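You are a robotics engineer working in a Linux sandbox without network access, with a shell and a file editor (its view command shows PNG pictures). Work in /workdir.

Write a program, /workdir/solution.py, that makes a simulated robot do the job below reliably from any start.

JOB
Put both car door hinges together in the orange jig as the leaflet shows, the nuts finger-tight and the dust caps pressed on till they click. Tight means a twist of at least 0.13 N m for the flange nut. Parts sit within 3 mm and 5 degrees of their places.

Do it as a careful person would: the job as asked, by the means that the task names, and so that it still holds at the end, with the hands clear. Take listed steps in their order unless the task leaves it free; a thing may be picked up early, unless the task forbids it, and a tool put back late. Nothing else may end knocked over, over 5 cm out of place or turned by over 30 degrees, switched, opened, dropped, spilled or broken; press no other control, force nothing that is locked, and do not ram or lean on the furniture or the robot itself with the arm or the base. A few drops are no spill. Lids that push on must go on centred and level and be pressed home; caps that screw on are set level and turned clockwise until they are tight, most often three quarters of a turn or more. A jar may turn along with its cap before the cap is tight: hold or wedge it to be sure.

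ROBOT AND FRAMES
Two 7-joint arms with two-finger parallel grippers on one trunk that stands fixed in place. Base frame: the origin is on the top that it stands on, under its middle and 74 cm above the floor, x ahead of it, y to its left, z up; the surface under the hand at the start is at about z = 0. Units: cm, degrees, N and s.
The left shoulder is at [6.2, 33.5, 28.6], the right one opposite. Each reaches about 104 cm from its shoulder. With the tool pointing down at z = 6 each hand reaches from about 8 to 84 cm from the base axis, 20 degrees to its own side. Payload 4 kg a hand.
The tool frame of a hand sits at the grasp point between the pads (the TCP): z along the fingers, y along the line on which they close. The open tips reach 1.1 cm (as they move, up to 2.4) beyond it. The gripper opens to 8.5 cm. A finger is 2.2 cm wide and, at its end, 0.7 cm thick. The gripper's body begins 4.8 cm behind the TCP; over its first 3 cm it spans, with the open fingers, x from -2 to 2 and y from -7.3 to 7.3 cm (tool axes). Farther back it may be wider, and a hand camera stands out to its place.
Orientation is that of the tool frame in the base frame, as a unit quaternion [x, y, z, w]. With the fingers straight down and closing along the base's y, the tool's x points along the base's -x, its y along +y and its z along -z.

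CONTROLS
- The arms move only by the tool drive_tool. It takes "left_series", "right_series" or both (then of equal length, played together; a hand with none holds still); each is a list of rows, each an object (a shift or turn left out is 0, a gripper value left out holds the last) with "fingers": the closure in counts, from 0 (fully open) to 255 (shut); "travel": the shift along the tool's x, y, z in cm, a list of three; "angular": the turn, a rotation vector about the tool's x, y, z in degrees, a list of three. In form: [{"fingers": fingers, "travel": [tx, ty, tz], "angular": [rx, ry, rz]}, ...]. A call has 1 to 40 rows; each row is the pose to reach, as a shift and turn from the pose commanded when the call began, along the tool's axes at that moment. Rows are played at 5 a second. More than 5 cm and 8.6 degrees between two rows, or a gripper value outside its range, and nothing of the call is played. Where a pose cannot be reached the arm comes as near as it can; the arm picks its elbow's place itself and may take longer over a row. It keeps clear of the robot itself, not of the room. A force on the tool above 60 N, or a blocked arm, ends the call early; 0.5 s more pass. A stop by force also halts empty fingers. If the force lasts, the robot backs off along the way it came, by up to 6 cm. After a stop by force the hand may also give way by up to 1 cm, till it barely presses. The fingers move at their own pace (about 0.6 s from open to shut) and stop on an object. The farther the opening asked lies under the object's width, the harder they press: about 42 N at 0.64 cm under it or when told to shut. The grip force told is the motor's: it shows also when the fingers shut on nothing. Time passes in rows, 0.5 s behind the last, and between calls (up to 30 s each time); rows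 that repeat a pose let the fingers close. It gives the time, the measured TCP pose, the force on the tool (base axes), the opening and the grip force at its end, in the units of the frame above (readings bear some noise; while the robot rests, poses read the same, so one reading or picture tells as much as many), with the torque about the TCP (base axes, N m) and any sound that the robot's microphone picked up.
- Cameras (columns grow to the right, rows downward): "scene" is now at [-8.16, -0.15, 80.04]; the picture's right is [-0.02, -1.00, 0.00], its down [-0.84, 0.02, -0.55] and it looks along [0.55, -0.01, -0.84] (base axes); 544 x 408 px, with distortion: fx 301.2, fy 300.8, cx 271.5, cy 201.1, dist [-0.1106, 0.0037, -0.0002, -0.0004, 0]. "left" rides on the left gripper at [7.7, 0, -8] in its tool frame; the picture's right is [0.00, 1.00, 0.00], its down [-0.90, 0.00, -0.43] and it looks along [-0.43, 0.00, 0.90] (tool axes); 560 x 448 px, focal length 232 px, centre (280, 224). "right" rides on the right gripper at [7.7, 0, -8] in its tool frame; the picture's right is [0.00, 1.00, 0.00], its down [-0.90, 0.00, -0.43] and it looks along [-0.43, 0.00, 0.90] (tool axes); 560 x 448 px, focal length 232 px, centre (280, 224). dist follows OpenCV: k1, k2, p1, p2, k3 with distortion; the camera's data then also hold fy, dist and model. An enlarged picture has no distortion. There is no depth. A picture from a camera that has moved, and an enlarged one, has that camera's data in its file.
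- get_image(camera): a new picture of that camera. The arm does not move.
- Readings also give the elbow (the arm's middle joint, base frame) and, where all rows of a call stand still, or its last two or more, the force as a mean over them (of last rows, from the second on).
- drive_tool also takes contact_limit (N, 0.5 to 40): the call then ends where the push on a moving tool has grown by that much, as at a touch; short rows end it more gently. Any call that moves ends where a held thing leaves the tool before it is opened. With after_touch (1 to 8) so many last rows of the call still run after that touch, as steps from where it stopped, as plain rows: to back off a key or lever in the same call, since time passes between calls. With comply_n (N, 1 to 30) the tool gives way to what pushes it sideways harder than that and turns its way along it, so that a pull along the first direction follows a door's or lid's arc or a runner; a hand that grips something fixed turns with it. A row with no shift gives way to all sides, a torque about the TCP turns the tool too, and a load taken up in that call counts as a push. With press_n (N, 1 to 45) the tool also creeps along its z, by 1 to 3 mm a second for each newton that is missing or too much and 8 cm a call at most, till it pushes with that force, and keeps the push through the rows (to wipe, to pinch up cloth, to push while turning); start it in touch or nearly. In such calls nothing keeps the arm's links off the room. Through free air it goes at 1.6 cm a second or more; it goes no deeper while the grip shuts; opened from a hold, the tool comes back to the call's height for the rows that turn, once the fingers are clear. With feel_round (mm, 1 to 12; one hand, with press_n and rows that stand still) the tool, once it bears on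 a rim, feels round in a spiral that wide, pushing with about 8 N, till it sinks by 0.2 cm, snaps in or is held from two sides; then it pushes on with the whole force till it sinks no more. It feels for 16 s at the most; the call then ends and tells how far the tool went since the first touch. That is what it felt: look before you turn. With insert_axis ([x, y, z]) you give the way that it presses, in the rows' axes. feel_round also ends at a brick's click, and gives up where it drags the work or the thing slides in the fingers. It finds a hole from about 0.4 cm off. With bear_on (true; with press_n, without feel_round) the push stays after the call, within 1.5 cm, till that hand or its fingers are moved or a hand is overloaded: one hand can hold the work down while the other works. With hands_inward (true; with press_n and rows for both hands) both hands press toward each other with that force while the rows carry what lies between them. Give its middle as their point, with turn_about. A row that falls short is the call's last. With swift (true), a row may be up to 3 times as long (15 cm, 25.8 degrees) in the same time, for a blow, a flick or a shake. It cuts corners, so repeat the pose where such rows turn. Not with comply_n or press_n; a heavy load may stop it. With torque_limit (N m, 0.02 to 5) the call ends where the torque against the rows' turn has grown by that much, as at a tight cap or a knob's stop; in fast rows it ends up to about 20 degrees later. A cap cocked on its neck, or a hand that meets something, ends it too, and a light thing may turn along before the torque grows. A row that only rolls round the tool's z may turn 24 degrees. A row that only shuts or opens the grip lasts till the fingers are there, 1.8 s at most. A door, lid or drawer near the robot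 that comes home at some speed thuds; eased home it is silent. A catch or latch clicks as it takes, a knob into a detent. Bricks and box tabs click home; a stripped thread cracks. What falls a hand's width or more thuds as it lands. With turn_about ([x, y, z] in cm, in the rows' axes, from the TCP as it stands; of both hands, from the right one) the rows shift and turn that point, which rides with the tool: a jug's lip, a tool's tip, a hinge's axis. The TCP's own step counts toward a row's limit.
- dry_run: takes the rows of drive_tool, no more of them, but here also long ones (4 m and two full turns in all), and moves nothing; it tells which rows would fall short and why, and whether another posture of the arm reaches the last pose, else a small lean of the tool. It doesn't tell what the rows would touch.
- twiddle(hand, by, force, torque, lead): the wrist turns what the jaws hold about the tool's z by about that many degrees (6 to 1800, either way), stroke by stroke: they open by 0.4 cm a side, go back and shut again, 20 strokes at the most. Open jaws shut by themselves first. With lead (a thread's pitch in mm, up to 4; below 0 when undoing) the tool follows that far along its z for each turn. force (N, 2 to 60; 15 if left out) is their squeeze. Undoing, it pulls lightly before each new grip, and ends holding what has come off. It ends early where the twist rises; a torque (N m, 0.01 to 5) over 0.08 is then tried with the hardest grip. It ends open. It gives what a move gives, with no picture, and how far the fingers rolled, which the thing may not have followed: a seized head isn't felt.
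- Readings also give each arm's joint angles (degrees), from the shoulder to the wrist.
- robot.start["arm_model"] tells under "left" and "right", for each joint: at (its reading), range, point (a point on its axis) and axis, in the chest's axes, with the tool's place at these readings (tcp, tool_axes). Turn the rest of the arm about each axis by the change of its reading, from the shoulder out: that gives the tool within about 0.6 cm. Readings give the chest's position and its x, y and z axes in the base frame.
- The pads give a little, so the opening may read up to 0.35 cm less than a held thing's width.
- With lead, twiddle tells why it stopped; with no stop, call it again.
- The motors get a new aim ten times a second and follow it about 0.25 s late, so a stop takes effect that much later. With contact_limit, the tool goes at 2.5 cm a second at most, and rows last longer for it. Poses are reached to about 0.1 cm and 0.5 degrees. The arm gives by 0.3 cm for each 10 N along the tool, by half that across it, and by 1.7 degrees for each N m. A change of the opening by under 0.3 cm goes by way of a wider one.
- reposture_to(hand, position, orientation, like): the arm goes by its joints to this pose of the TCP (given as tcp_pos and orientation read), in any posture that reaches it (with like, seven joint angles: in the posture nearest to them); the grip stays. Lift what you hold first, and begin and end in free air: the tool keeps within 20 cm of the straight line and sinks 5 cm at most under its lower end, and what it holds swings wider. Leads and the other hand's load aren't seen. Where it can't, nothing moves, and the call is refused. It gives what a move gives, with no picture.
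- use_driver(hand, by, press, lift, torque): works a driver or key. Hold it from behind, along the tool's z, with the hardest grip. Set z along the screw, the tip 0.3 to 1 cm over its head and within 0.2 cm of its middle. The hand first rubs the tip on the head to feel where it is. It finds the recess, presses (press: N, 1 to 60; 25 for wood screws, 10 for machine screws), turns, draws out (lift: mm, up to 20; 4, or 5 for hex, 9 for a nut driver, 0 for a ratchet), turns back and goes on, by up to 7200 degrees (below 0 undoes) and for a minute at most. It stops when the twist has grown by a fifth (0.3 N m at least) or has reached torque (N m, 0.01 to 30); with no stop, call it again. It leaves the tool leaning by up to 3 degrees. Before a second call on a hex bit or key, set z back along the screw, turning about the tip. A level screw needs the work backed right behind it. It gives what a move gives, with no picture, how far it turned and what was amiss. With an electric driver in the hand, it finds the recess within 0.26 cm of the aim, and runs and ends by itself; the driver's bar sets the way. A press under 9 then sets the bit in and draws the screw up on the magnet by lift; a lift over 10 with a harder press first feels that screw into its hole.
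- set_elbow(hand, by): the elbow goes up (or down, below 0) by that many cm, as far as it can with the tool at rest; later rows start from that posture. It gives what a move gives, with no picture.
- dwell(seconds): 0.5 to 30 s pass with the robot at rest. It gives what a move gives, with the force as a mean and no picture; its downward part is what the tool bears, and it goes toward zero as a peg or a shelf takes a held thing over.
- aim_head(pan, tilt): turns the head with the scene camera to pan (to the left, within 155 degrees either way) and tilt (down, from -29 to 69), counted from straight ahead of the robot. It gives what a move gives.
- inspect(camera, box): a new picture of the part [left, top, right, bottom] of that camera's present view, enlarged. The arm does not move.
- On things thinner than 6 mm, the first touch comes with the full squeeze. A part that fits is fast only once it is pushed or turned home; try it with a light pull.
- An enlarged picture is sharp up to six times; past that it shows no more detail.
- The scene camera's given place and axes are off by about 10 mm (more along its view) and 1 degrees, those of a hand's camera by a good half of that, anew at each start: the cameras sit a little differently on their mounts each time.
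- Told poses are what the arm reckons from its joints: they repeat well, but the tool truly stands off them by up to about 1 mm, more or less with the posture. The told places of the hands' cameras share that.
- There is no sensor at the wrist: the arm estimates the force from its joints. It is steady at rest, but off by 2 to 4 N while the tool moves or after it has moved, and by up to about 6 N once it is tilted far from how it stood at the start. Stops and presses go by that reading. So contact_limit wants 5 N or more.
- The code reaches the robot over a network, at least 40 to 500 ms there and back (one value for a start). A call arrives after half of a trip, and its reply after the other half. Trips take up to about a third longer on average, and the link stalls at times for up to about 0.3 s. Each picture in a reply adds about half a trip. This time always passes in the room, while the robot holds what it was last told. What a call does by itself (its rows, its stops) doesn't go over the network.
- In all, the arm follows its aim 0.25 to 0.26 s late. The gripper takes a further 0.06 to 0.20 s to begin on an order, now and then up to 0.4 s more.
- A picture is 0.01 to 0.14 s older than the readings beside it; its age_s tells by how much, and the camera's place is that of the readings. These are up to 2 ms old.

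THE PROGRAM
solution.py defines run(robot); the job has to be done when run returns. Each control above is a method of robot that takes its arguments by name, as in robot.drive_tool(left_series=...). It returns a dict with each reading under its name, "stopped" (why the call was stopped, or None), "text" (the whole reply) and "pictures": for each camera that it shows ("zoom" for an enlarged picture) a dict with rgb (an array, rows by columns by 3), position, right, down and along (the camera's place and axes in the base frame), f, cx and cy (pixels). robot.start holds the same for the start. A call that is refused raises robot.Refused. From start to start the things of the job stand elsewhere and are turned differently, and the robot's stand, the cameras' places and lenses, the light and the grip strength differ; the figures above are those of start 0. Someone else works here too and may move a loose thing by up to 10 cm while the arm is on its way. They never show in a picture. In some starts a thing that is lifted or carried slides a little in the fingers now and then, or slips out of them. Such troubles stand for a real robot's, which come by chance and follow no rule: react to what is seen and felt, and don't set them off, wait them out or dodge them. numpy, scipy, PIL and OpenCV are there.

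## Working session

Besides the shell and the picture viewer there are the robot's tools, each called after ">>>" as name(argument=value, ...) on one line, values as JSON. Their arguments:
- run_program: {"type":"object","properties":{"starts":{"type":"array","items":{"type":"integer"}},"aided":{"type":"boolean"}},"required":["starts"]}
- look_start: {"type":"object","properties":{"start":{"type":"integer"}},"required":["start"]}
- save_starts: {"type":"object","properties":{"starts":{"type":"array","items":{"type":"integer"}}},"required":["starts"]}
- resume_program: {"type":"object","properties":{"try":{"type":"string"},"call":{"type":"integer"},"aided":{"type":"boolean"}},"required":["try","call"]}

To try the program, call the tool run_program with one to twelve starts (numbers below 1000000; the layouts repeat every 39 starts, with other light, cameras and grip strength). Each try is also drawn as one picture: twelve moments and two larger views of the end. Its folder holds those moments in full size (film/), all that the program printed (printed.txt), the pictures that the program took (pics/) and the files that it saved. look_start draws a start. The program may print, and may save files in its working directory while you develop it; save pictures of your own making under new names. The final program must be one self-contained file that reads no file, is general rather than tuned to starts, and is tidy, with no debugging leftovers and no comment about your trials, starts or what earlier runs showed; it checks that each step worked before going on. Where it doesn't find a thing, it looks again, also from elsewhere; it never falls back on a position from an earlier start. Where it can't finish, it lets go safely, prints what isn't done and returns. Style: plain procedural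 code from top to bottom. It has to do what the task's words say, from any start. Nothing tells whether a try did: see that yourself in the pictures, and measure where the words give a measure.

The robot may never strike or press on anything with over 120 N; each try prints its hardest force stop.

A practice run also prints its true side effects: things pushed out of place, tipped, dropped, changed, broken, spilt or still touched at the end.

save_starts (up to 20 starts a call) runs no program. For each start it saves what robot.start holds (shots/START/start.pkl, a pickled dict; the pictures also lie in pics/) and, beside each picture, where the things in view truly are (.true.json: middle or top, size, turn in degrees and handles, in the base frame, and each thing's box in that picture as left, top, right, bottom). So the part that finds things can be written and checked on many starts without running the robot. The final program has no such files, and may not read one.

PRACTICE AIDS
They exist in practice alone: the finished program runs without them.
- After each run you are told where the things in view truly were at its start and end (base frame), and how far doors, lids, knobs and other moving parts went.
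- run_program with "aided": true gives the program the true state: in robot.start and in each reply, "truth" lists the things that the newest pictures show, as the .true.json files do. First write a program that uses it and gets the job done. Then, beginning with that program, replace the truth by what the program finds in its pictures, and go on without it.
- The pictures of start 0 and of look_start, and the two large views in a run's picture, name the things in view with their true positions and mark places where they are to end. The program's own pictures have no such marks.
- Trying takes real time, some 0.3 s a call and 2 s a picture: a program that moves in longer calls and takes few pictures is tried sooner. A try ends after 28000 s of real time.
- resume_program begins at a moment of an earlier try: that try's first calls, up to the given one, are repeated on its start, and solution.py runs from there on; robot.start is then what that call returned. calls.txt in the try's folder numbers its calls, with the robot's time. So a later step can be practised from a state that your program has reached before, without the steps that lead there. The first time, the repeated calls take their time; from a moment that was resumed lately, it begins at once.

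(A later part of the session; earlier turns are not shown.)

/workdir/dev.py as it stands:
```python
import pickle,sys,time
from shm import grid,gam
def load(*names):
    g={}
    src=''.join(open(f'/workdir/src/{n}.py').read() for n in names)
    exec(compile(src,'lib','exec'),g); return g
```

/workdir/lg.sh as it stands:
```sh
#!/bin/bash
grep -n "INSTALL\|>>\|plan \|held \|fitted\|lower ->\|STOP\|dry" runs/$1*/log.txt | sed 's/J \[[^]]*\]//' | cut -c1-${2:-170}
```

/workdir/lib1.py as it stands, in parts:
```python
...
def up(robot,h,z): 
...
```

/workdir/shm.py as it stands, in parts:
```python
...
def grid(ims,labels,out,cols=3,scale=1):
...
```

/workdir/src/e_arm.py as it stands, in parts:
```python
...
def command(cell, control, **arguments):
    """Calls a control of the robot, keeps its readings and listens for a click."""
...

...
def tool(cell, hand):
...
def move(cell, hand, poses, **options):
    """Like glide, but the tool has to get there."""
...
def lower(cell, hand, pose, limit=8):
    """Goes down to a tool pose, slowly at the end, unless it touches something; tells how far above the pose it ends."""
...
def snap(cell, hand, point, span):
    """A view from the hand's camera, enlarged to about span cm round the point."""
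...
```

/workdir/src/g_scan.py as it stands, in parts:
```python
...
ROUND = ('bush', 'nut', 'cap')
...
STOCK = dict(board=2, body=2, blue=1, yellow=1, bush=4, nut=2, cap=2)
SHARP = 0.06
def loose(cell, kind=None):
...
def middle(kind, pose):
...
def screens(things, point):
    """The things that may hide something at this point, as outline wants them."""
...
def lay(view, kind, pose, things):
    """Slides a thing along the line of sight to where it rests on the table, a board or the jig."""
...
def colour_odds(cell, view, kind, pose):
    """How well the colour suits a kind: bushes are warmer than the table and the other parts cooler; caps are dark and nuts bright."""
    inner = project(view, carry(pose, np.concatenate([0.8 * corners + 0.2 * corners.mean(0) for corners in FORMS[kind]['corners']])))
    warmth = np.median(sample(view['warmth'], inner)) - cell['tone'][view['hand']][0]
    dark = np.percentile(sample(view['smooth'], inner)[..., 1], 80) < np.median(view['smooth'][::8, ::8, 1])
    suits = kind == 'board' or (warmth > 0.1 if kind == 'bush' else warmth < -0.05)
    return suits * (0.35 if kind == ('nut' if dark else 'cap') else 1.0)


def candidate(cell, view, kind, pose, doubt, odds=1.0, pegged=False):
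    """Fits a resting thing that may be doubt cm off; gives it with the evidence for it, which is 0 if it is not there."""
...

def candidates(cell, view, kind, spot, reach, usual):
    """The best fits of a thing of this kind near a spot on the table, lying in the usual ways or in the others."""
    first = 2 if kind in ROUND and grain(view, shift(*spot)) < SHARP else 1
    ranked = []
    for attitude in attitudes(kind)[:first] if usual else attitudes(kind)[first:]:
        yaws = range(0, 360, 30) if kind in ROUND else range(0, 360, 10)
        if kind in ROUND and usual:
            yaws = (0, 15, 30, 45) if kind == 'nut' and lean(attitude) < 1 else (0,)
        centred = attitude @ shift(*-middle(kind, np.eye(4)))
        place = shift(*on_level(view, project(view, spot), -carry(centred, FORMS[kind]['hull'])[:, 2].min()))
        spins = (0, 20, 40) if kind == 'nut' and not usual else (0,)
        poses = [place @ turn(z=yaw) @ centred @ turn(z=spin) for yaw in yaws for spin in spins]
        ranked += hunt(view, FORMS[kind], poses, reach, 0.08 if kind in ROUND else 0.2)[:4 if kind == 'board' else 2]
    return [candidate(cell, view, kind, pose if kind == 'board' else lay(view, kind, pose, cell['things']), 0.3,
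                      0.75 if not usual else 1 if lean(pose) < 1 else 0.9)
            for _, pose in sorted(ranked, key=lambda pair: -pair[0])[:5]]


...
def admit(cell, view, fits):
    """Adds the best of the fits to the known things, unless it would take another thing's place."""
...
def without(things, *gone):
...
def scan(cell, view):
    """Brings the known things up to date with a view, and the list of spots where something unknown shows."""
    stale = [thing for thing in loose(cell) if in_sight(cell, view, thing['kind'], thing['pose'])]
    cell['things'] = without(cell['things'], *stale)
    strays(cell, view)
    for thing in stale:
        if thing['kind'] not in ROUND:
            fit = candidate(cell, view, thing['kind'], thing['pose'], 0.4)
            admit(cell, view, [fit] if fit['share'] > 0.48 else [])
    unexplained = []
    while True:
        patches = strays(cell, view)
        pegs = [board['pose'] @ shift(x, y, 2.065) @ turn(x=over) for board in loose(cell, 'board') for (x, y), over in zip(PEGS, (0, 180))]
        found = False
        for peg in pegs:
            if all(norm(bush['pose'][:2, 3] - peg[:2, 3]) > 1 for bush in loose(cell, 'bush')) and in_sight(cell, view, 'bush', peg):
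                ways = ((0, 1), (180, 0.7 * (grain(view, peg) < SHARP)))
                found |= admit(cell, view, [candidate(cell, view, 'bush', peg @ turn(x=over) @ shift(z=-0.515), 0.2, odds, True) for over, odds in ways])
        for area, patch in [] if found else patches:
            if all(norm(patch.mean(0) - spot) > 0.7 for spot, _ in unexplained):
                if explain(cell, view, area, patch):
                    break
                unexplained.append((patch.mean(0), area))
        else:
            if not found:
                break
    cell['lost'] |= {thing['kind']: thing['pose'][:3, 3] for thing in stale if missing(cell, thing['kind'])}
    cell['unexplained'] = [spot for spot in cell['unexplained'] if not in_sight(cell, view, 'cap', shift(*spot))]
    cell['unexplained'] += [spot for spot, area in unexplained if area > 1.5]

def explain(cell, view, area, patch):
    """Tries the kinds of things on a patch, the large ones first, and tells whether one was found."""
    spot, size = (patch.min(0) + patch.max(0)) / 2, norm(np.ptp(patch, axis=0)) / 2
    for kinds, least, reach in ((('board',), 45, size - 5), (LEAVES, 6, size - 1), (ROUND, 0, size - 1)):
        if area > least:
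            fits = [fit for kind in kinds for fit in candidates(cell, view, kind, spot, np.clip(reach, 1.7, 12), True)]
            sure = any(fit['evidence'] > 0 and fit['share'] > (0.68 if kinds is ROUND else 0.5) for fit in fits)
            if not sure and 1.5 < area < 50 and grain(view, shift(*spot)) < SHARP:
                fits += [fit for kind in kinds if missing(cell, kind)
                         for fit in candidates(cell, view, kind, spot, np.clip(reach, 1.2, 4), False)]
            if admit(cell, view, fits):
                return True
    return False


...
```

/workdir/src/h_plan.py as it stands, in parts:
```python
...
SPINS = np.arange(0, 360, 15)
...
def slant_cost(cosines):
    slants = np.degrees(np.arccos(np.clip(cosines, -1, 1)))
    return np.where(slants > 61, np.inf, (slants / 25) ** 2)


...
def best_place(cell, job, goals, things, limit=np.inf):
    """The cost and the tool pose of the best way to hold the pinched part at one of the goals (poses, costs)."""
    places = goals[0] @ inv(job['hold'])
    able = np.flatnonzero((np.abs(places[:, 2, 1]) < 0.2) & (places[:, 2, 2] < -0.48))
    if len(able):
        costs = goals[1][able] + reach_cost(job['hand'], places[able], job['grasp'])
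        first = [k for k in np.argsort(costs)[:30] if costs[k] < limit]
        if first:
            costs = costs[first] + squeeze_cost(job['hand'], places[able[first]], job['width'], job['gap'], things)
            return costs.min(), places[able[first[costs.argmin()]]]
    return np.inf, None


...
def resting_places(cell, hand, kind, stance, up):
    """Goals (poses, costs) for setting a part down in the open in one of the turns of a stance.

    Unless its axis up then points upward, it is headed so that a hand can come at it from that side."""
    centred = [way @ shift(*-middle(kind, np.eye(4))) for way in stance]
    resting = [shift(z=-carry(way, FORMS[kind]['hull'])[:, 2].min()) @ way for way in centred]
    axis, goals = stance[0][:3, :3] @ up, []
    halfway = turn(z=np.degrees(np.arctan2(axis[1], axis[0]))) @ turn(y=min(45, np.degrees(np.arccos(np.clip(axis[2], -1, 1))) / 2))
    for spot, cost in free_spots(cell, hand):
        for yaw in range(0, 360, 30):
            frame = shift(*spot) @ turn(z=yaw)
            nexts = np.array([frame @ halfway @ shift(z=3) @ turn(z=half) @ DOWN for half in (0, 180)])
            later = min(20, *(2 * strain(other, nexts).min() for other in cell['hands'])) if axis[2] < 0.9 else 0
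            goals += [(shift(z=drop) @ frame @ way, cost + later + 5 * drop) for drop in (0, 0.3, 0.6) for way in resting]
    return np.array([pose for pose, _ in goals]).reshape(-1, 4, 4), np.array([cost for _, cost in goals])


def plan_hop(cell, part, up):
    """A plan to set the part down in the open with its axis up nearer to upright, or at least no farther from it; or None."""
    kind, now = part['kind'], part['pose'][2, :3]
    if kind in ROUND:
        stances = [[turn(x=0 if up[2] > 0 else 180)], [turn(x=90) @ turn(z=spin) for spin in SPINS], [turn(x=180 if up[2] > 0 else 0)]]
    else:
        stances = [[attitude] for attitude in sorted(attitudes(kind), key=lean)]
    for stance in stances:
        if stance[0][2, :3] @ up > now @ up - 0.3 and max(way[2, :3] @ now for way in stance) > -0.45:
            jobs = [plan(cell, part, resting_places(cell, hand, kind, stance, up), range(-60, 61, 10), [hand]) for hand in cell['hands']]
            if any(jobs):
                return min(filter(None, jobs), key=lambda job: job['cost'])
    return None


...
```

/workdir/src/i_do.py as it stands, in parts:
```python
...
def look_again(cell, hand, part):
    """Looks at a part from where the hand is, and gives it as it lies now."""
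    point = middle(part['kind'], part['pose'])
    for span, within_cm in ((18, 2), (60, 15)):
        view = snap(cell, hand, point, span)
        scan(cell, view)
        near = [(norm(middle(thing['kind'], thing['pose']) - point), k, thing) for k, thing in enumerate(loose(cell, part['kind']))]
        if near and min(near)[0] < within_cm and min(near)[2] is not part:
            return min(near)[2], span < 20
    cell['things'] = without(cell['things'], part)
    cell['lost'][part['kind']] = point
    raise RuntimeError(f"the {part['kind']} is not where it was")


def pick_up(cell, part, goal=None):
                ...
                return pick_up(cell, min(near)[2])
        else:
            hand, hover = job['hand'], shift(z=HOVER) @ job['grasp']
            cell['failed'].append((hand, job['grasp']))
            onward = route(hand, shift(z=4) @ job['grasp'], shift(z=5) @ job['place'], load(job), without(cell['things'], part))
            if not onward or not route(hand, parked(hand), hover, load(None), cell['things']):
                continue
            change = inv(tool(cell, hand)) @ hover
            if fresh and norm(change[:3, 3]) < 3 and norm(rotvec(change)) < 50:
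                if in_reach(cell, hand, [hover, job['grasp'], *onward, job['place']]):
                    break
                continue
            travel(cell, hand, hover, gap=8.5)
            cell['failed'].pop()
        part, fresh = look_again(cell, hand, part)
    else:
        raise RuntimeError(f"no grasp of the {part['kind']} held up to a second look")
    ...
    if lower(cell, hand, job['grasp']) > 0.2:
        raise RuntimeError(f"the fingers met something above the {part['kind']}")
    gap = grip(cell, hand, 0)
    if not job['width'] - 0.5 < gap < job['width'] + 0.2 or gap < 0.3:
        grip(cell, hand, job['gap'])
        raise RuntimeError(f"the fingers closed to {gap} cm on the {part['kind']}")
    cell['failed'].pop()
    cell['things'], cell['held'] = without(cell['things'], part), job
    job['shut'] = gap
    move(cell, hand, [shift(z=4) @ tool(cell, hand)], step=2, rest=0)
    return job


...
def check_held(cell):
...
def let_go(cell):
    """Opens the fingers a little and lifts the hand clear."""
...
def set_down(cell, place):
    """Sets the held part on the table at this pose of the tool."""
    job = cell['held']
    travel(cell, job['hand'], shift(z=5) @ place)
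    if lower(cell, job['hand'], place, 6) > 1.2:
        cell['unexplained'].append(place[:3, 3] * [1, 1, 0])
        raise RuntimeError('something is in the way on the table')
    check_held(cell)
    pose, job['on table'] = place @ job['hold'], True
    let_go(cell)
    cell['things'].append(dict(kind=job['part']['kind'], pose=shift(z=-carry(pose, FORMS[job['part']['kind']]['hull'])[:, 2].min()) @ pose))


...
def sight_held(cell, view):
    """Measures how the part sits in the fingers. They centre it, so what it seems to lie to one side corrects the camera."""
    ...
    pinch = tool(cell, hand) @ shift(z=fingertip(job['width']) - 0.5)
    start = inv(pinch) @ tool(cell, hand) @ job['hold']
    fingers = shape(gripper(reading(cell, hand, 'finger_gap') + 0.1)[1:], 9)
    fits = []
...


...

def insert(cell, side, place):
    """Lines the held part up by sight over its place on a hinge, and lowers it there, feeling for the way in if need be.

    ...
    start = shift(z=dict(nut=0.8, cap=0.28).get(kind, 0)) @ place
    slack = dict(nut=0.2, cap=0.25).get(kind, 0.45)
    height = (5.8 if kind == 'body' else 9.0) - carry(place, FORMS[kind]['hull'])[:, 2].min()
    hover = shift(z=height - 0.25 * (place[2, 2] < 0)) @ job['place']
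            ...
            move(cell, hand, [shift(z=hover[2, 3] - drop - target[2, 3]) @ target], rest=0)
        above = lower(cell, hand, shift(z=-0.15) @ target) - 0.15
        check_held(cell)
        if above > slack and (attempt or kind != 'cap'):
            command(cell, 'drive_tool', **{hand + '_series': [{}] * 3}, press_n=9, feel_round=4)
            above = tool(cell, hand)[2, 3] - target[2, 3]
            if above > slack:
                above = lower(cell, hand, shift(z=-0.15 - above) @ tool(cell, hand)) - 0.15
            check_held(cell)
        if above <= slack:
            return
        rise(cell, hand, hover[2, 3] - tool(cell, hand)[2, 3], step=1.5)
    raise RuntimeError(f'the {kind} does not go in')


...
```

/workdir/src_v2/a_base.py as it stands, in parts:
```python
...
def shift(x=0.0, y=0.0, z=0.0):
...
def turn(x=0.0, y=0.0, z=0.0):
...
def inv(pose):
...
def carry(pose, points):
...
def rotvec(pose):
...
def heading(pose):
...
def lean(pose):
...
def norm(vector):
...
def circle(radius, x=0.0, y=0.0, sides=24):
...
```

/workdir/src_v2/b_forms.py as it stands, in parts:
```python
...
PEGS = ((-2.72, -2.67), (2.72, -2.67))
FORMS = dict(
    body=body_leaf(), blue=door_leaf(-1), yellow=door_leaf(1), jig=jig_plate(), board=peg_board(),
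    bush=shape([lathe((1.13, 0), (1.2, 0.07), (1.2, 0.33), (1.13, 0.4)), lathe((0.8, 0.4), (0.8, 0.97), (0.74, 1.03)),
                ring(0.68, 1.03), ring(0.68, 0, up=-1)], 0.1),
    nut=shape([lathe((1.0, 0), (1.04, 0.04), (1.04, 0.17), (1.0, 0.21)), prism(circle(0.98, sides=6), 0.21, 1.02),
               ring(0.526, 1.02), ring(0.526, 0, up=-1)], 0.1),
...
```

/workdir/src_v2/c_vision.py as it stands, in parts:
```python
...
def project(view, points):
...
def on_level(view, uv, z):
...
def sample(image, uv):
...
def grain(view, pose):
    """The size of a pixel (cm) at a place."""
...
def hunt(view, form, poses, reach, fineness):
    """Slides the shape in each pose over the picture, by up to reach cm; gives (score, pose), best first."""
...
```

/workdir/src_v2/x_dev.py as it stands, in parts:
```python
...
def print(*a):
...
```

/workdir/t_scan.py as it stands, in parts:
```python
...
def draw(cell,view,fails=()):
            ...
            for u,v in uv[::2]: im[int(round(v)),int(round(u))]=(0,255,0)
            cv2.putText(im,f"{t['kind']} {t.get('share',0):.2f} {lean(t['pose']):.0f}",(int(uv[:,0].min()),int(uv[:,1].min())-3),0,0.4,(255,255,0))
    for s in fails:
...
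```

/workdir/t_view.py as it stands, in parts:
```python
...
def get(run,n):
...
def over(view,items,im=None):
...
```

View /tmp/m.png

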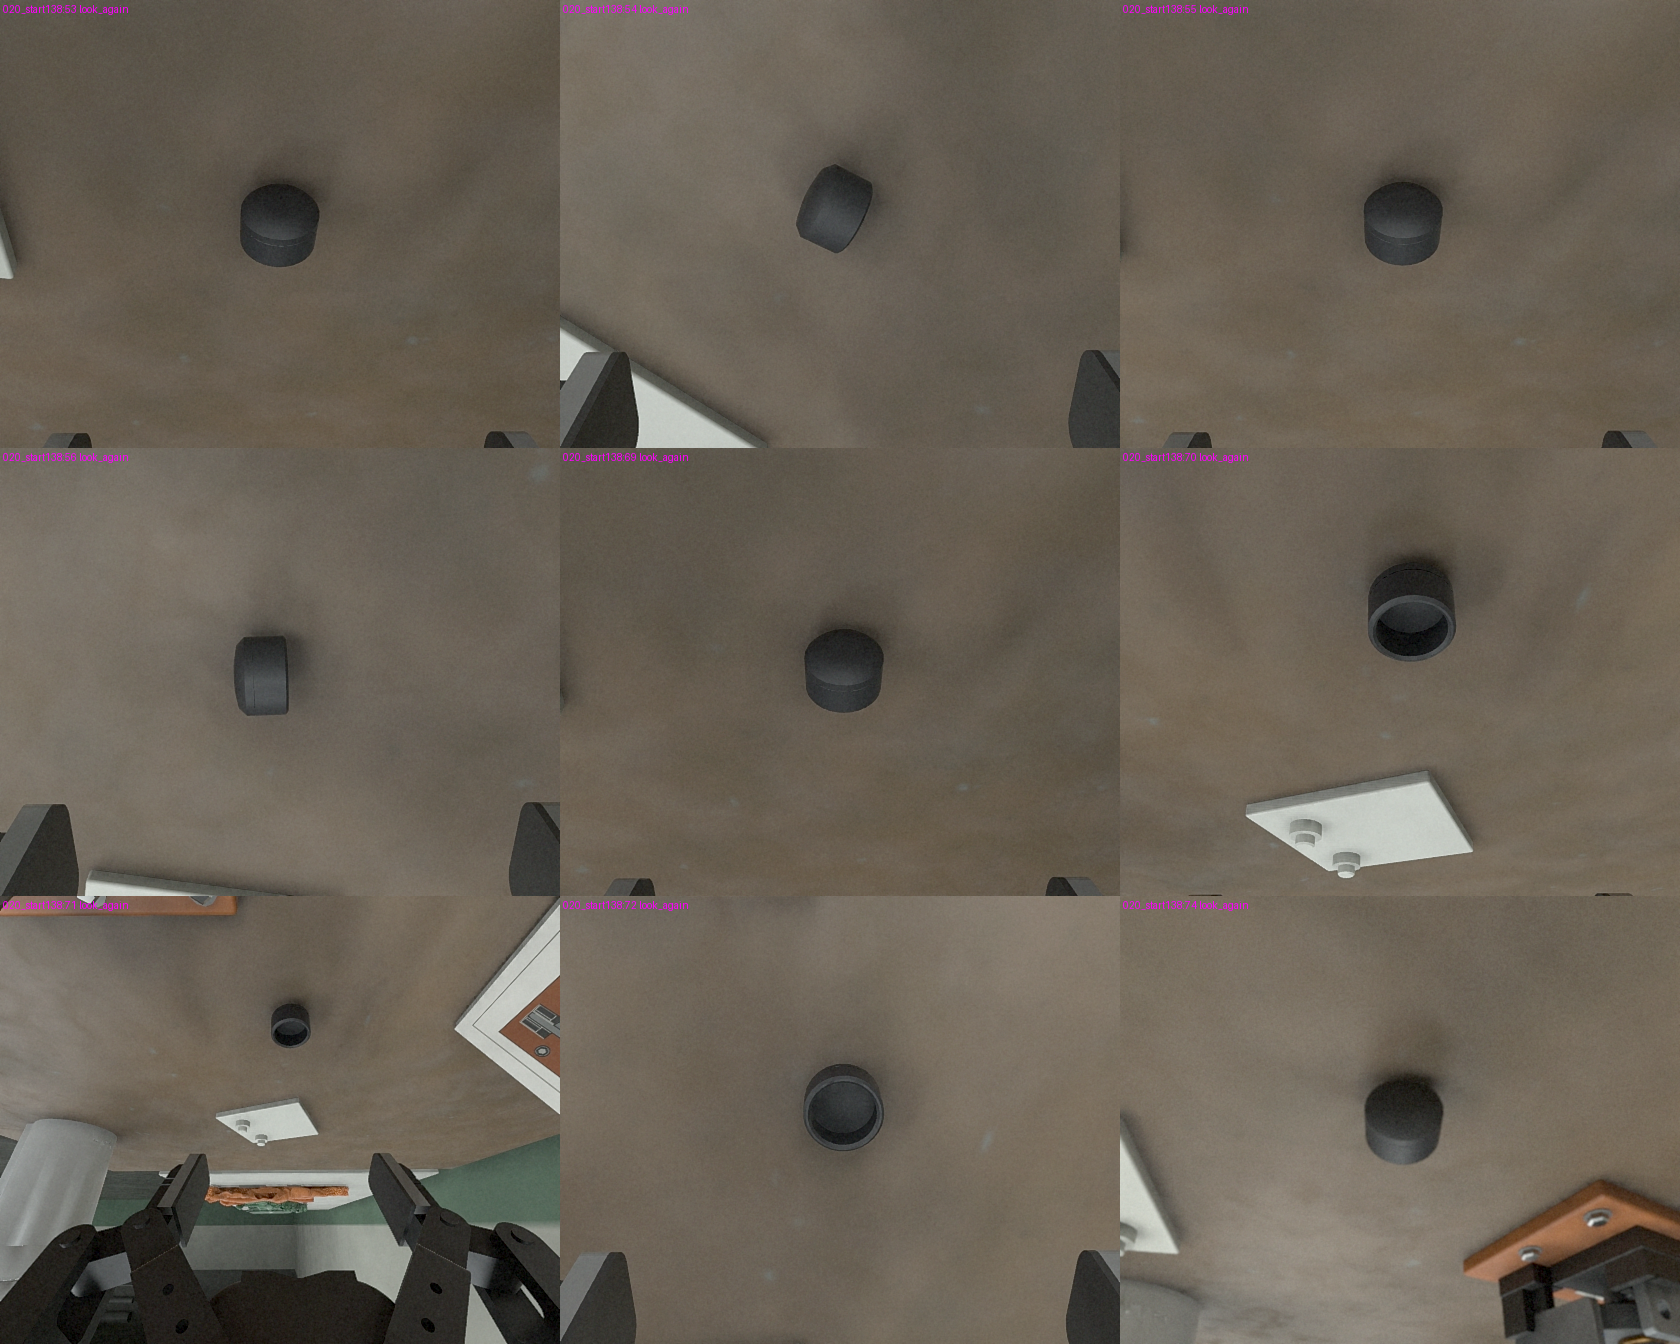

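```bash
cd /workdir && cp -r src src_v3 && python3 - <<'EOF'
import re
def sub(path, old, new):
    s=open(path).read(); assert s.count(old)==1,(path,old,s.count(old)); open(path,'w').write(s.replace(old,new))
G='src/g_scan.py'
sub(G,'''    """How well the colour suits a kind: bushes are warmer than the table and the other parts cooler; caps are dark and nuts bright."""
    inner =''','''    """How well the colour suits a kind: bushes are warmer than the table and the other parts cooler; caps are dark and nuts bright.

    A board is the likelier the more of its pegs show a bush."""
    if kind == 'board':
        rings = project(view, carry(pose, [[(u, v, 2.1) for u, v in circle(0.9, x, y)] for x, y in PEGS]))
        return 1 + 0.5 * (np.median(sample(view['warmth'], rings), axis=1) > cell['tone'][view['hand']][0] + 0.1).sum()
    inner =''')
sub(G,'''    suits = kind == 'board' or (warmth > 0.1 if kind == 'bush' else warmth < -0.05)
''','''    suits = warmth > 0.1 if kind == 'bush' else warmth < -0.05
''')
sub(G,'''def candidates(cell, view, kind, spot, reach, usual):''','''def quarter_turns(cell, view, pose):
    """Fits a board in each of the four ways in which its nearly square plate covers the same place."""
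    return [candidate(cell, view, 'board', pose @ turn(z=angle), 0.4, 1 if angle else 1.05) for angle in range(0, 360, 90)]


def candidates(cell, view, kind, spot, reach, usual):''')
sub(G,'''        ranked += hunt(view, FORMS[kind], poses, reach, 0.08 if kind in ROUND else 0.2)[:4 if kind == 'board' else 2]
    return [candidate(cell, view, kind, pose if kind == 'board' else lay(view, kind, pose, cell['things']), 0.3,
                      0.75 if not usual else 1 if lean(pose) < 1 else 0.9)
            for _, pose in sorted(ranked, key=lambda pair: -pair[0])[:5]]
''','''        ranked += hunt(view, FORMS[kind], poses, reach, 0.08 if kind in ROUND else 0.2)[:2]
    poses = [pose for _, pose in sorted(ranked, key=lambda pair: -pair[0])[:5]]
    if kind == 'board':
        return [fit for pose in poses for fit in quarter_turns(cell, view, pose)]
    return [candidate(cell, view, kind, lay(view, kind, pose, cell['things']), 0.3) for pose in poses]
''')
sub(G,'''            fit = candidate(cell, view, thing['kind'], thing['pose'], 0.4)
            admit(cell, view, [fit] if fit['share'] > 0.48 else [])
''','''            kind, pose = thing['kind'], thing['pose']
            fits = quarter_turns(cell, view, pose) if kind == 'board' else [candidate(cell, view, kind, pose, 0.4)]
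            admit(cell, view, [fit for fit in fits if fit['share'] > 0.48])
''')
sub(G,"if explain(cell, view, area, patch):","if explain(cell, view, area, patch, stale):")
sub(G,'''def explain(cell, view, area, patch):
    """Tries the kinds of things on a patch, the large ones first, and tells whether one was found."""
    spot, size = (patch.min(0) + patch.max(0)) / 2, norm(np.ptp(patch, axis=0)) / 2
''','''def explain(cell, view, area, patch, stale):
    """Tries the kinds of things on a patch, the large ones first, and tells whether one was found.

    From one side a small part may look the same upright and lying, so the way it lay when last seen is favoured."""
    spot, size = (patch.min(0) + patch.max(0)) / 2, norm(np.ptp(patch, axis=0)) / 2
    tipped = [thing for thing in stale if thing['kind'] in ROUND and lean(thing['pose']) > 1
              and norm(on_level(view, project(view, thing['pose'][:3, 3]), 0) - spot) < size + 1]
''')
sub(G,'''            if not sure and 1.5 < area < 50 and grain(view, shift(*spot)) < SHARP:
''','''            if (not sure or any(lean(thing['pose']) < 179 for thing in tipped)) and 1.5 < area < 50 and grain(view, shift(*spot)) < SHARP:
''')
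sub(G,'''            if admit(cell, view, fits):
                return True
''','''            fits += [candidate(cell, view, thing['kind'], thing['pose'], 0.3) for thing in tipped if kinds is ROUND]
            for fit in fits:
                tilt = lean(fit['pose'])
                as_before = any(thing['kind'] == fit['kind'] and abs(lean(thing['pose']) - tilt) < 20 for thing in tipped)
                fit['evidence'] *= 1.1 if as_before else 1 if tilt < 1 else 0.9 if tilt > 179 else 0.75
            if admit(cell, view, fits):
                return True
''')
H='src/h_plan.py'
sub(H,"slants > 61","slants > 71")
sub(H,"(places[:, 2, 2] < -0.48)","(places[:, 2, 2] < -0.32)")
sub(H,'''    """A plan to set the part down in the open with its axis up nearer to upright, or at least no farther from it; or None."""
    kind, now = part['kind'], part['pose'][2, :3]
    if kind in ROUND:
        stances = [[turn(x=0 if up[2] > 0 else 180)], [turn(x=90) @ turn(z=spin) for spin in SPINS], [turn(x=180 if up[2] > 0 else 0)]]
''','''    """A plan to set the part down in the open with its axis up nearer to upright, or at least no farther from it; or None.

    Where the hand cannot turn a small part all the way, it lets go of it leaning, so that it tips the rest."""
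    kind, now = part['kind'], part['pose'][2, :3]
    if kind in ROUND:
        leans = (0, 30, *dict(bush=(45, 60), nut=(45,), cap=())[kind], 90, 180) if up[2] > 0 else (180, 135, 90, 0)
        stances = [[turn(x=tilt) @ turn(z=spin) for spin in (SPINS if tilt % 180 else [0])] for tilt in leans]
''')
sub(H,"for way in stance) > -0.45:","for way in stance) > -0.55:")
sub(H,"range(-60, 61, 10)","range(-70, 71, 10)")
sub(H,'''    Unless its axis up then points upward, it is headed''','''    If its axis up then lies level or points down, it is headed''')
sub(H,"if axis[2] < 0.9 else 0","if axis[2] < 0.4 else 0")
I='src/i_do.py'
sub(I,'''    """Looks at a part from where the hand is, and gives it as it lies now."""
    point = middle(part['kind'], part['pose'])
    for span, within_cm in ((18, 2), (60, 15)):
        view = snap(cell, hand, point, span)
        scan(cell, view)
        near = [(norm(middle(thing['kind'], thing['pose']) - point), k, thing) for k, thing in enumerate(loose(cell, part['kind']))]
        if near and min(near)[0] < within_cm and min(near)[2] is not part:
            return min(near)[2], span < 20
''','''    """Looks at the surroundings of a part and then closely at it; gives it as it lies now, and whether that is still here."""
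    point = middle(part['kind'], part['pose'])
    for span in (60, 18):
        scan(cell, snap(cell, hand, point, span))
    near = [(norm(middle(thing['kind'], thing['pose']) - point), k, thing) for k, thing in enumerate(loose(cell, part['kind']))]
    if near and min(near)[0] < 15 and min(near)[2] is not part:
        return min(near)[2], min(near)[0] < 2
''')
sub(I,"if fresh and norm(change[:3, 3]) < 3 and norm(rotvec(change)) < 50:","if fresh and norm(change[:3, 3]) < 3 and lean(change) < 22 and norm(rotvec(change)) < 50:")
sub(I,'''    job['shut'] = gap
''','''    job['shut'], job['first hold'] = gap, job['hold']
''')
sub(I,'''    pose, job['on table'] = place @ job['hold'], True
    let_go(cell)
    cell['things'].append(dict(kind=job['part']['kind'], pose=shift(z=-carry(pose, FORMS[job['part']['kind']]['hull'])[:, 2].min()) @ pose))
''','''    kind, pose, job['on table'] = job['part']['kind'], place @ job['hold'], True
    let_go(cell)
    if kind == 'bush' or (kind in ROUND and abs(pose[2, 2]) > 0.4):
        pose = shift(*middle(kind, pose)) @ turn(x=180 * (pose[2, 2] < 0.4))
    cell['things'].append(dict(kind=kind, pose=shift(z=-carry(pose, FORMS[kind]['hull'])[:, 2].min()) @ pose))
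''')
sub(I,'''    """Sets the held part on the table at this pose of the tool."""''','''    """Sets the held part on the table at this pose of the tool, and notes how it should come to rest."""''')
sub(I,"    start = inv(pinch) @ tool(cell, hand) @ job['hold']\n","    start = inv(pinch) @ tool(cell, hand) @ job['first hold']\n")
sub(I,'''    slack = dict(nut=0.2, cap=0.25).get(kind, 0.45)
''','')
sub(I,'''        above = lower(cell, hand, shift(z=-0.15) @ target) - 0.15
        check_held(cell)
        if above > slack and (attempt or kind != 'cap'):
            command(cell, 'drive_tool', **{hand + '_series': [{}] * 3}, press_n=9, feel_round=4)
            above = tool(cell, hand)[2, 3] - target[2, 3]
            if above > slack:
                above = lower(cell, hand, shift(z=-0.15 - above) @ tool(cell, hand)) - 0.15
            check_held(cell)
        if above <= slack:
            return
''','''        slack = dict(nut=0.2, cap=0.1 + 0.08 * attempt).get(kind, 0.45)
        found = lower(cell, hand, shift(z=-0.15) @ target) - 0.15 <= slack
        check_held(cell)
        found = found or (probe if kind == 'cap' else feel)(cell, hand, target, slack)
        check_held(cell)
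        if found:
            return
''')
sub(I,'''def insert(cell, side, place):''','''def feel(cell, hand, target, slack):
    """Feels round for the way in with the held part, and tells whether the tool then gets down to the target."""
    command(cell, 'drive_tool', **{hand + '_series': [{}] * 3}, press_n=9, feel_round=4)
    above = tool(cell, hand)[2, 3] - target[2, 3]
    return above <= slack or lower(cell, hand, shift(z=-0.15 - above) @ tool(cell, hand)) - 0.15 <= slack


def probe(cell, hand, target, slack):
    """Like feel, but lifts the part from place to place, since rubbing would cock a cap."""
    for aside in ((-0.12, 0), (0.12, 0), (0, -0.12), (0, 0.12)):
        place = target @ shift(*aside)
        move(cell, hand, [shift(z=0.9) @ place], step=0.5)
        if lower(cell, hand, shift(z=-0.15) @ place) - 0.15 <= slack:
            return True
    return False


def insert(cell, side, place):''')
EOF
export OMP_NUM_THREADS=1 OPENBLAS_NUM_THREADS=1
cat > t_seq.py <<'EOF'
from t_view import *
# replays scans over a sequence of saved views, carrying the beliefs along
run=sys.argv[1]; cell=None
for n in sys.argv[2:]:
    c,view,d=get(run,int(n))
    if cell is not None: c['things']=cell['things']; c['jig']=cell['jig']
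    cell=c; t=time.time(); before=list(cell['things']); scan(cell,view)
    print(n,f'{time.time()-t:.1f}s',' '.join(f"{x['kind']}{middle(x['kind'],x['pose']).round(1)}h{heading(x['pose']):.0f}l{lean(x['pose']):.0f}s{x.get('share',0):.2f}" for x in without(loose(cell),*before)),np.round(cell['unexplained']).tolist())
EOF
python3 t_seq.py 020_start138 53 54 55 56 57 58 59 69; python3 t_seq.py 020_start138 70 71 72 73;  python3 t_seq.py 020_start138 74; grep -n VIEW runs/020_start134/log.txt | head -24
```

```text
53 0.6s cap[ 47.4 -25.    1.2]h-153l95s0.81 []
54 0.4s cap[ 47.7 -25.    1.2]h-148l89s0.78 []
55 0.5s cap[ 47.7 -24.9   1.2]h-148l95s0.81 []
56 0.4s cap[ 47.6 -25.1   1.2]h-148l93s0.71 []
57 0.5s cap[ 47.7 -24.9   1.2]h-148l95s0.82 []
58 0.3s cap[ 47.7 -25.    1.2]h-149l88s0.71 []
59 0.5s cap[ 47.7 -24.9   1.2]h-148l95s0.82 []
69 0.5s cap[ 47.7 -24.9   1.2]h-148l95s0.82 []
70 0.9s board[ 33.8 -29.9   1.1]h-69l0s0.59 cap[ 35.6 -13.    0.8]h0l180s0.60 []
71 0.9s board[ 33.9 -29.9   1.1]h-69l0s0.64 cap[ 35.6 -13.1   0.8]h0l180s0.62 [[0.0, -29.0, -0.0]]
72 0.2s cap[ 35.6 -13.    0.8]h0l180s0.70 []
73 2.0s board[ 33.8 -30.    1.1]h-69l0s0.54 cap[ 35.6 -13.1   0.8]h0l180s0.60 [[11.0, -21.0, -0.0], [30.0, -8.0, 0.0]]
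74 1.1s cap[33.1 26.9  1.2]h-59l94s0.70 [[7.0, 23.0, 0.0], [6.0, 16.0, 0.0]]
6:  31  28.6 VIEW 0 call 11 calibrate left 50
8:  36  33.5 VIEW 1 call 14 calibrate left 37
10:  43  38.9 VIEW 2 call 17 calibrate left 37
14:  57  51.8 VIEW 3 call 23 calibrate right 50
16:  63  55.2 VIEW 4 call 26 calibrate right 37
18:  68  60.6 VIEW 5 call 29 calibrate right 37
26:  93  73.3 VIEW 6 call 32 search right 60
29: 104  80.5 VIEW 7 call 35 search right 60
32: 111  86.6 VIEW 8 call 38 search right 60
37: 123  95.7 VIEW 9 call 41 look_again right 18
52: 151 118.6 VIEW 10 call 54 look_again right 18
56: 154 121.0 VIEW 11 call 57 look_again right 18
65: 170 132.2 VIEW 12 call 65 insert right 14
74: 182 141.2 VIEW 13 call 73 confirm right 14
79: 187 145.6 VIEW 14 call 76 look_again right 18
88: 204 157.6 VIEW 15 call 84 insert right 14
97: 218 167.2 VIEW 16 call 92 confirm right 14
102: 223 170.7 VIEW 17 call 95 look_again right 18
111: 238 181.7 VIEW 18 call 103 insert right 9
121: 253 191.6 VIEW 19 call 111 confirm right 14
129: 269 205.4 VIEW 20 call 117 look_again left 18
141: 289 222.4 VIEW 21 call 126 look_again left 18
153: 308 239.1 VIEW 22 call 135 look_again left 18
165: 325 255.8 VIEW 23 call 144 look_again left 18
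```

```bash
cd /workdir && export OMP_NUM_THREADS=1 OPENBLAS_NUM_THREADS=1; python3 t_seq.py 020_start134 6 7 8 9 10 11 14 17 20 21 | cut -c1-900; ./lg.sh 020_start134 | sed -n 1,40p
```

```text
6 2.7s body[19.2 20.6  2.2]h-69l0s0.69 yellow[42.7 -0.8  2. ]h58l0s0.64 board[29.2 22.1  1.1]h-87l0s0.72 bush[26.4 24.6  2.1]h-87l0s0.62 bush[26.7 19.3  2.1]h-87l180s0.66 board[ 24.6 -28.3   1. ]h-158l0s0.50 bush[ 20.9 -26.6   2.1]h-158l180s0.45 blue[42.1 20.8  2. ]h-22l0s0.50 yellow[21.8 20.4  2. ]h3l0s0.49 cap[36.9  8.   0.8]h-0l0s0.83 cap[23.4 -6.2  1.8]h0l0s0.81 nut[ 42.5 -14.7   0.5]h13l0s0.60 [[18.0, -28.0, 0.0], [23.0, -32.0, 0.0]]
7 1.1s body[19.4 20.7  2.2]h-69l0s0.65 board[29.3 22.3  1.1]h-87l0s0.76 blue[42.3 20.9  2. ]h-23l0s0.50 bush[26.6 24.9  2.1]h-87l0s0.69 bush[26.9 19.5  2.1]h-87l180s0.70 cap[37.1  7.9  0.8]h-0l0s0.81 nut[24.8 37.5  0.5]h43l0s0.59 []
8 1.2s board[ 24.2 -28.3   1.1]h-68l0s0.81 bush[ 20.7 -26.8   2.1]h-68l0s0.62 bush[ 22.8 -31.8   2.1]h-68l180s0.76 body[ 40.  -36.9   2.2]h2l0s0.72 nut[ 42.4 -14.8   0.5]h17l0s0.63 nut[ 37.8 -35.9   0.5]h14l0s0.45 []
9 0.3s cap[23.4 -6.2  1.8]h-0l0s0.80 []
10 0.3s body[19.2 20.8  2.2]h-69l0s0.50 board[29.3 22.3  1.1]h-87l0s0.63 bush[26.7 19.5  2.1]h-87l180s0.67 []
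11 0.3s body[19.3 20.8  2.2]h-69l0s0.52 board[29.3 22.3  1.1]h-87l0s0.58 bush[26.8 19.5  2.1]h-87l180s0.67 []
14 0.1s body[ 40.2 -36.9   2.2]h2l0s0.57 []
17 0.4s board[29.4 22.4  1.1]h-87l0s0.79 bush[26.5 25.   2.1]h-87l0s0.54 bush[26.8 19.6  2.1]h-87l180s0.75 []
20 0.5s board[ 24.4 -28.2   1. ]h-68l0s0.79 bush[ 20.8 -26.7   2.1]h-68l0s0.63 bush[ 22.9 -31.7   2.1]h-68l180s0.68 []
21 1.5s board[ 24.3 -28.2   1. ]h-68l0s0.76 bush[ 20.8 -26.7   2.1]h-68l0s0.55 bush[ 22.8 -31.7   2.1]h-68l180s0.85 [[21.0, -29.0, 0.0]]
34: 114  86.6 INSTALL body -1 call 38
35: 115  86.6   plan cap [23.4, -6.16, 1.02] h0 l0 right cost 5.9 w2.49 g3.39 tilt 10/10 False
39: 125  95.7   plan cap [23.42, -6.16, 1.02] h-0 l0 right cost 5.3 w2.49 g3.39 tilt 10/10 False
42: 130 102.8   lower -> 0.0 [0.06, -0.0]
47: 143 112.1   lower -> 0.06 [0.0, -0.0]
50: 146 114.6   plan body [18.74, 20.48, 0.0] h-69 l0 right cost 2.6 w0.58 g1.48 tilt 0/0 True
54: 151 118.6   plan body [18.61, 20.53, 0.0] h-69 l0 right cost 2.1 w0.58 g1.48 tilt 0/0 True
58: 154 121.0   plan body [18.64, 20.53, -0.0] h-69 l0 right cost 2.1 w0.58 g1.48 tilt 0/0 True
61: 159 127.0   lower -> -0.03 [-0.08, 0.03]
66: 170 132.2   held  [-0.11, -0.0, 0.07] [0.0, 0.1, 0.0] trim 0.11
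70: 177 137.2   lower -> 0.11 [0.08, 0.02]
75: 182 141.2   fitted body [-0.05, 0.1, 0.02] lean 0.2 s 0.67
76: 182 141.2 INSTALL body 1 call 73
77: 182 141.2   plan body [40.07, -37.53, 0.0] h2 l0 right cost 4.7 w0.58 g1.48 tilt 0/0 True
81: 187 145.6   plan body [40.17, -37.53, 0.0] h2 l0 right cost 4.2 w0.58 g1.48 tilt 0/0 True
84: 192 151.4   lower -> -0.03 [0.01, -0.02]
89: 205 157.6   held  [0.01, 0.01, 0.07] [0.0, -0.1, -0.3] trim -0.1
93: 212 162.5   lower -> 0.07 [0.01, -0.02]
98: 218 167.2   fitted body [0.07, 0.01, 0.01] lean 0.4 s 0.67
99: 218 167.2 INSTALL bush -1 call 92
100: 219 167.2   plan bush [26.61, 24.86, 1.55] h-87 l0 right cost 1.0 w1.58 g2.48 tilt 0/0 True
104: 223 170.7   plan bush [26.51, 24.97, 1.55] h-87 l0 right cost 0.6 w1.58 g2.48 tilt 0/0 True
107: 229 176.8   lower -> -0.01 [0.01, -0.0]
112: 238 181.7   held  [0.03, 0.0, 0.07] [-0.0, -0.0, 0.0] trim 0.05
117: 247 187.7   lower -> 0.08 [0.0, 0.02]
123: 253 191.6   fitted bush [0.01, -0.0, -0.01] lean 0.0 s 0.74
124: 253 191.6 INSTALL bush 1 call 111
125: 253 191.6   plan bush [20.48, -26.66, 0.77] h-0 l0 left cost 2.7 w1.58 g2.48 tilt 0/0 True
131: 271 205.4   plan bush [20.6, -26.58, 0.77] h-0 l0 left cost 0.5 w1.58 g2.48 tilt 0/0 True
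134: 278 212.9   lower -> -0.04 [0.01, 0.03]
137: 281 215.3 >> Trying anew: the fingers closed to 2.4 cm on the bush.
139: 283 217.1   plan bush [20.6, -26.58, 0.77] h-0 l0 left cost 4.8 w1.58 g2.48 tilt 0/0 True
143: 290 222.4   plan bush [20.65, -26.49, 0.77] h-0 l0 left cost 4.5 w1.58 g2.48 tilt 0/0 True
146: 297 229.6   lower -> 0.01 [-0.02, -0.01]
149: 300 232.0 >> Trying anew: the fingers closed to 2.35 cm on the bush.
151: 302 233.8   plan bush [20.65, -26.49, 0.77] h-0 l0 left cost 8.8 w1.58 g2.48 tilt 0/0 True
155: 309 239.1   plan bush [20.68, -26.4, 0.77] h-0 l0 left cost 8.6 w1.58 g2.48 tilt 0/0 True
158: 315 246.4   lower -> 0.01 [0.02, 0.03]
161: 318 248.8 >> Trying anew: the fingers closed to 2.29 cm on the bush.
163: 319 250.6   plan bush [20.68, -26.4, 0.77] h-0 l0 left cost 13.2 w1.58 g2.48 tilt 0/0 True
```

```bash
cd /workdir && export OMP_NUM_THREADS=1 OPENBLAS_NUM_THREADS=1; python3 t_scan.py c 26 39 40 43 45 49 60 67 75 2>&1 | cut -c1-420
```

```text
26 SURVEY body 0.54 2.1; blue 0.58 1.3; bush 0.59 0.9; bush 0.64 1.1; body 0.70 1.6; yellow 0.71 1.9; bush 0.68 2.4; nut 0.53 0.7; cap 0.69 0.5; BAD nut 0.63 e[0.06 0.15 0.01] y7 t0/0; BAD cap 0.76 e[-0.19  0.28 -0.47] y0 t0/33; board 0.81 1.8; board 0.71 1.4; BAD bush 0.73 e[0.02 0.29 0.07] y0 t180/180
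26 body 0.62 2.5; blue 0.50 2.3; bush 0.63 2.0; BAD bush 0.70 e[-0.18  0.19  0.07] y0 t180/180; body 0.49 1.5; yellow 0.58 1.9; bush 0.57 1.7; BAD nut 0.63 e[-0.23  0.16  0.01] y-0 t0/0; cap 0.83 1.7; nut 0.68 1.8; cap 0.80 1.9; board 0.72 2.0; board 0.79 0.6; bush 0.69 1.9 [1.4, 1.2, 1.2, 1.4, 1.0, 0.6, 0.7, 0.2, 1.2, 1.4, 1.0, 0.4, 0.6, 0.8, 0.7, 0.2]
39 SURVEY body 0.73 0.8; blue 0.70 1.0; bush 0.60 1.4; bush 0.70 0.8; body 0.68 0.9; yellow 0.63 0.5; bush 0.64 0.6; bush 0.79 0.7; BAD nut 0.69 e[-0.08 -0.07  0.01] y-5 t0/0; cap 0.91 1.2; nut 0.71 0.8; cap 0.91 1.1; board 0.89 1.1; board 0.87 0.8
39 body 0.67 0.3; blue 0.65 0.8; bush 0.67 0.9; bush 0.85 0.2; body 0.62 0.3; yellow 0.60 0.4; bush 0.69 0.7; bush 0.86 0.5; nut 0.74 1.4; cap 0.91 1.4; nut 0.74 0.4; cap 0.90 1.1; board 0.80 0.4; board 0.75 0.7 [0.6, 1.5, 0.8, 0.9, 0.7, 0.5, 0.3, 0.2, 0.4, 0.5, 0.3, 0.3, 0.1, 0.3, 0.1, 0.2]
40 SURVEY body 0.66 0.4; blue 0.66 0.8; bush 0.68 1.8; bush 0.79 1.0; body 0.62 2.1; yellow 0.76 1.3; bush 0.68 0.4; bush 0.73 1.3; nut 0.62 0.4; cap 0.87 1.1; BAD nut 0.56 e[-0.03 -0.11  0.01] y6 t0/0; cap 0.89 1.9; board 0.85 2.0; board 0.82 1.2
40 body 0.66 0.7; blue 0.64 1.6; bush 0.72 1.8; bush 0.63 1.3; body 0.72 1.9; yellow 0.61 1.8; bush 0.66 1.9; bush 0.61 1.5; nut 0.74 0.9; cap 0.88 1.4; nut 0.71 1.5; cap 0.87 2.1; board 0.81 1.4; board 0.82 1.1 [0.7, 1.1, 1.1, 1.0, 0.5, 0.7, 0.5, 0.2, 0.4, 0.7, 0.3, 0.5, 0.2, 0.8, 0.3, 0.2]
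43 SURVEY body 0.70 0.7; blue 0.72 0.7; bush 0.70 0.7; bush 0.78 0.4; body 0.70 0.5; yellow 0.65 0.2; bush 0.65 0.9; bush 0.68 0.4; nut 0.73 0.6; cap 0.78 1.1; MISS nut[6.9, -22.9, 0.5]; cap 0.87 1.1; board 0.67 0.9; board 0.84 0.3
43 body 0.69 0.7; blue 0.57 0.5; bush 0.79 0.5; bush 0.86 1.1; body 0.65 1.1; yellow 0.54 1.1; bush 0.70 0.6; bush 0.64 1.3; nut 0.73 0.3; cap 0.89 0.4; nut 0.64 1.0; cap 0.85 1.5; board 0.76 0.6; board 0.75 1.1 [0.9, 1.5, 1.2, 0.6, 1.5, 0.4, 0.8, 0.7, 0.4, 0.8, 0.5, 0.3, 0.6, 0.4, 0.6]
45 SURVEY body 0.64 2.0; blue 0.67 0.9; bush 0.68 1.3; bush 0.73 1.3; body 0.72 0.9; yellow 0.62 0.6; bush 0.72 1.5; bush 0.81 1.9; nut 0.67 1.4; cap 0.88 1.2; BAD nut 0.60 e[-0.09 -0.11  0.01] y-7 t0/0; cap 0.87 1.6; board 0.76 0.7; board 0.83 1.7
45 body 0.73 0.9; blue 0.51 0.6; bush 0.72 0.2; bush 0.93 0.2; body 0.69 0.3; yellow 0.62 1.2; bush 0.67 0.9; bush 0.70 1.4; nut 0.73 1.5; cap 0.84 0.9; nut 0.76 1.8; cap 0.79 1.4; board 0.85 0.2; board 0.78 0.5 [1.4, 1.3, 0.7, 0.7, 0.7, 0.4, 0.4, 0.3, 0.5, 0.4, 0.3, 1.5, 0.4, 0.3, 0.3, 0.2]
49 SURVEY body 0.65 1.7; blue 0.56 0.6; bush 0.61 1.2; bush 0.65 1.1; body 0.72 0.9; yellow 0.70 1.4; bush 0.65 1.5; bush 0.68 1.0; BAD nut 0.59 e[ 0.05 -0.07  0.01] y-5 t0/0; cap 0.84 1.5; nut 0.65 1.0; cap 0.83 0.9; board 0.68 1.2; board 0.74 0.8
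49 body 0.53 2.3; blue 0.58 1.1; bush 0.70 1.6; bush 0.72 1.7; body 0.68 1.7; yellow 0.60 2.1; bush 0.65 1.6; bush 0.87 1.7; nut 0.72 2.0; cap 0.85 1.0; nut 0.64 2.3; cap 0.74 1.7; board 0.74 1.5; board 0.74 1.1 [0.7, 1.6, 1.7, 1.0, 1.4, 1.2, 0.7, 0.2, 0.2, 0.5, 0.3, 0.4, 0.2, 0.3, 0.4, 0.4]
60 SURVEY body 0.64 1.0; blue 0.70 1.2; bush 0.64 1.0; bush 0.78 0.4; body 0.68 1.4; yellow 0.66 0.3; bush 0.73 0.0; bush 0.80 0.9; BAD nut 0.63 e[-0.07 -0.1  -0.02] y-6 t0/0; BAD cap 0.54 e[-0.09  0.05  0.03] y0 t0/180; nut 0.70 0.8; cap 0.87 0.7; board 0.80 1.2; board 0.81 0.8
60 body 0.61 0.8; blue 0.56 1.2; bush 0.66 0.9; bush 0.60 1.5; body 0.58 1.5; yellow 0.49 0.6; bush 0.66 0.4; bush 0.67 1.1; nut 0.60 1.8; cap 0.66 0.5; nut 0.66 0.8; cap 0.80 0.8; board 0.80 1.0; board 0.74 1.3 [1.1, 1.2, 1.1, 1.3, 0.7, 1.0, 0.2, 0.6, 1.0, 0.7, 0.7, 0.8, 0.4, 0.6, 0.5, 0.5]
67 SURVEY body 0.61 0.9; blue 0.59 1.1; bush 0.55 0.6; bush 0.70 1.4; body 0.59 0.1; yellow 0.62 0.8; bush 0.61 0.4; bush 0.68 1.2; BAD nut 0.47 e[-0.29 -0.18 -0.49] y19 t0/47; cap 0.77 0.7; BAD nut 0.55 e[-0.16 -0.4   0.01] y-5 t0/0; cap 0.83 0.6; board 0.65 1.0; board 0.67 0.7
67 body 0.50 0.6; blue 0.49 0.7; bush 0.55 0.9; bush 0.57 0.5; body 0.63 1.2; yellow 0.67 1.1; bush 0.55 1.0; bush 0.60 0.7; BAD nut 0.48 e[-0.12  0.02  0.03] y9 t46/47; cap 0.71 1.0; nut 0.55 0.8; cap 0.74 0.6; board 0.71 1.2; board 0.62 1.0 [0.9, 0.6, 1.3, 0.9, 0.8, 0.9, 0.4, 0.4, 0.1, 0.8, 0.3, 0.3, 0.3, 0.5, 0.6, 1.3]
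75 SURVEY body 0.66 1.4; blue 0.58 1.6; bush 0.57 1.9; bush 0.69 1.5; body 0.56 1.9; yellow 0.67 1.6; bush 0.61 1.6; BAD bush 0.70 e[0.2  0.15 0.07] y0 t180/180; BAD nut 0.57 e[-0.14  0.08  0.01] y-4 t0/180; cap 0.89 1.9; nut 0.71 1.9; cap 0.85 1.9; board 0.57 1.9; board 0.82 2.1
75 body 0.62 2.0; blue 0.52 1.5; BAD bush 0.71 e[0.1  0.25 0.07] y0 t0/0; bush 0.74 2.0; body 0.51 0.9; yellow 0.56 1.9; bush 0.74 0.6; bush 0.80 1.3; BAD nut 0.83 e[0.04 0.25 0.01] y-3 t180/180; cap 0.81 1.8; nut 0.68 1.2; cap 0.85 1.2; board 0.73 0.6; board 0.59 2.2 [1.0, 1.6, 1.5, 1.0, 0.7, 0.5, 0.6, 0.4, 0.2, 0.3, 0.7, 0.4, 0.2, 0.3, 0.3]
```

```bash
cd /workdir && export OMP_NUM_THREADS=1 OPENBLAS_NUM_THREADS=1; cat > t_one.py <<'EOF'
from t_view import *
ims=[];lab=[]
for a in sys.argv[1:]:
    run,n=a.split(':'); cell,view,d=get(run,int(n)); scan(cell,view)
    im=over(view,[(FORMS[t['kind']],t['pose'],(255,0,255),screens(without(cell['things'],t),t['pose'][:3,3])) for t in cell['things'] if t['kind'] in STOCK])
    for t in loose(cell):
        u,v=project(view,t['pose'][:3,3]); cv2.putText(im,f"{t['kind']} {t.get('share',0):.2f} {lean(t['pose']):.0f}",(int(u),int(v)-12),0,0.35,(255,255,0))
    for s in cell['unexplained']:
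        u,v=project(view,s); cv2.circle(im,(int(u),int(v)),9,(255,0,0),1)
    ims.append(im); lab.append(a)
grid(ims,lab,'/tmp/m.png',2 if len(ims)<5 else 3,1.5 if len(ims)<3 else 1)
EOF
python3 t_one.py 020_start134:6 020_start134:8
```

```text
(no output)
```

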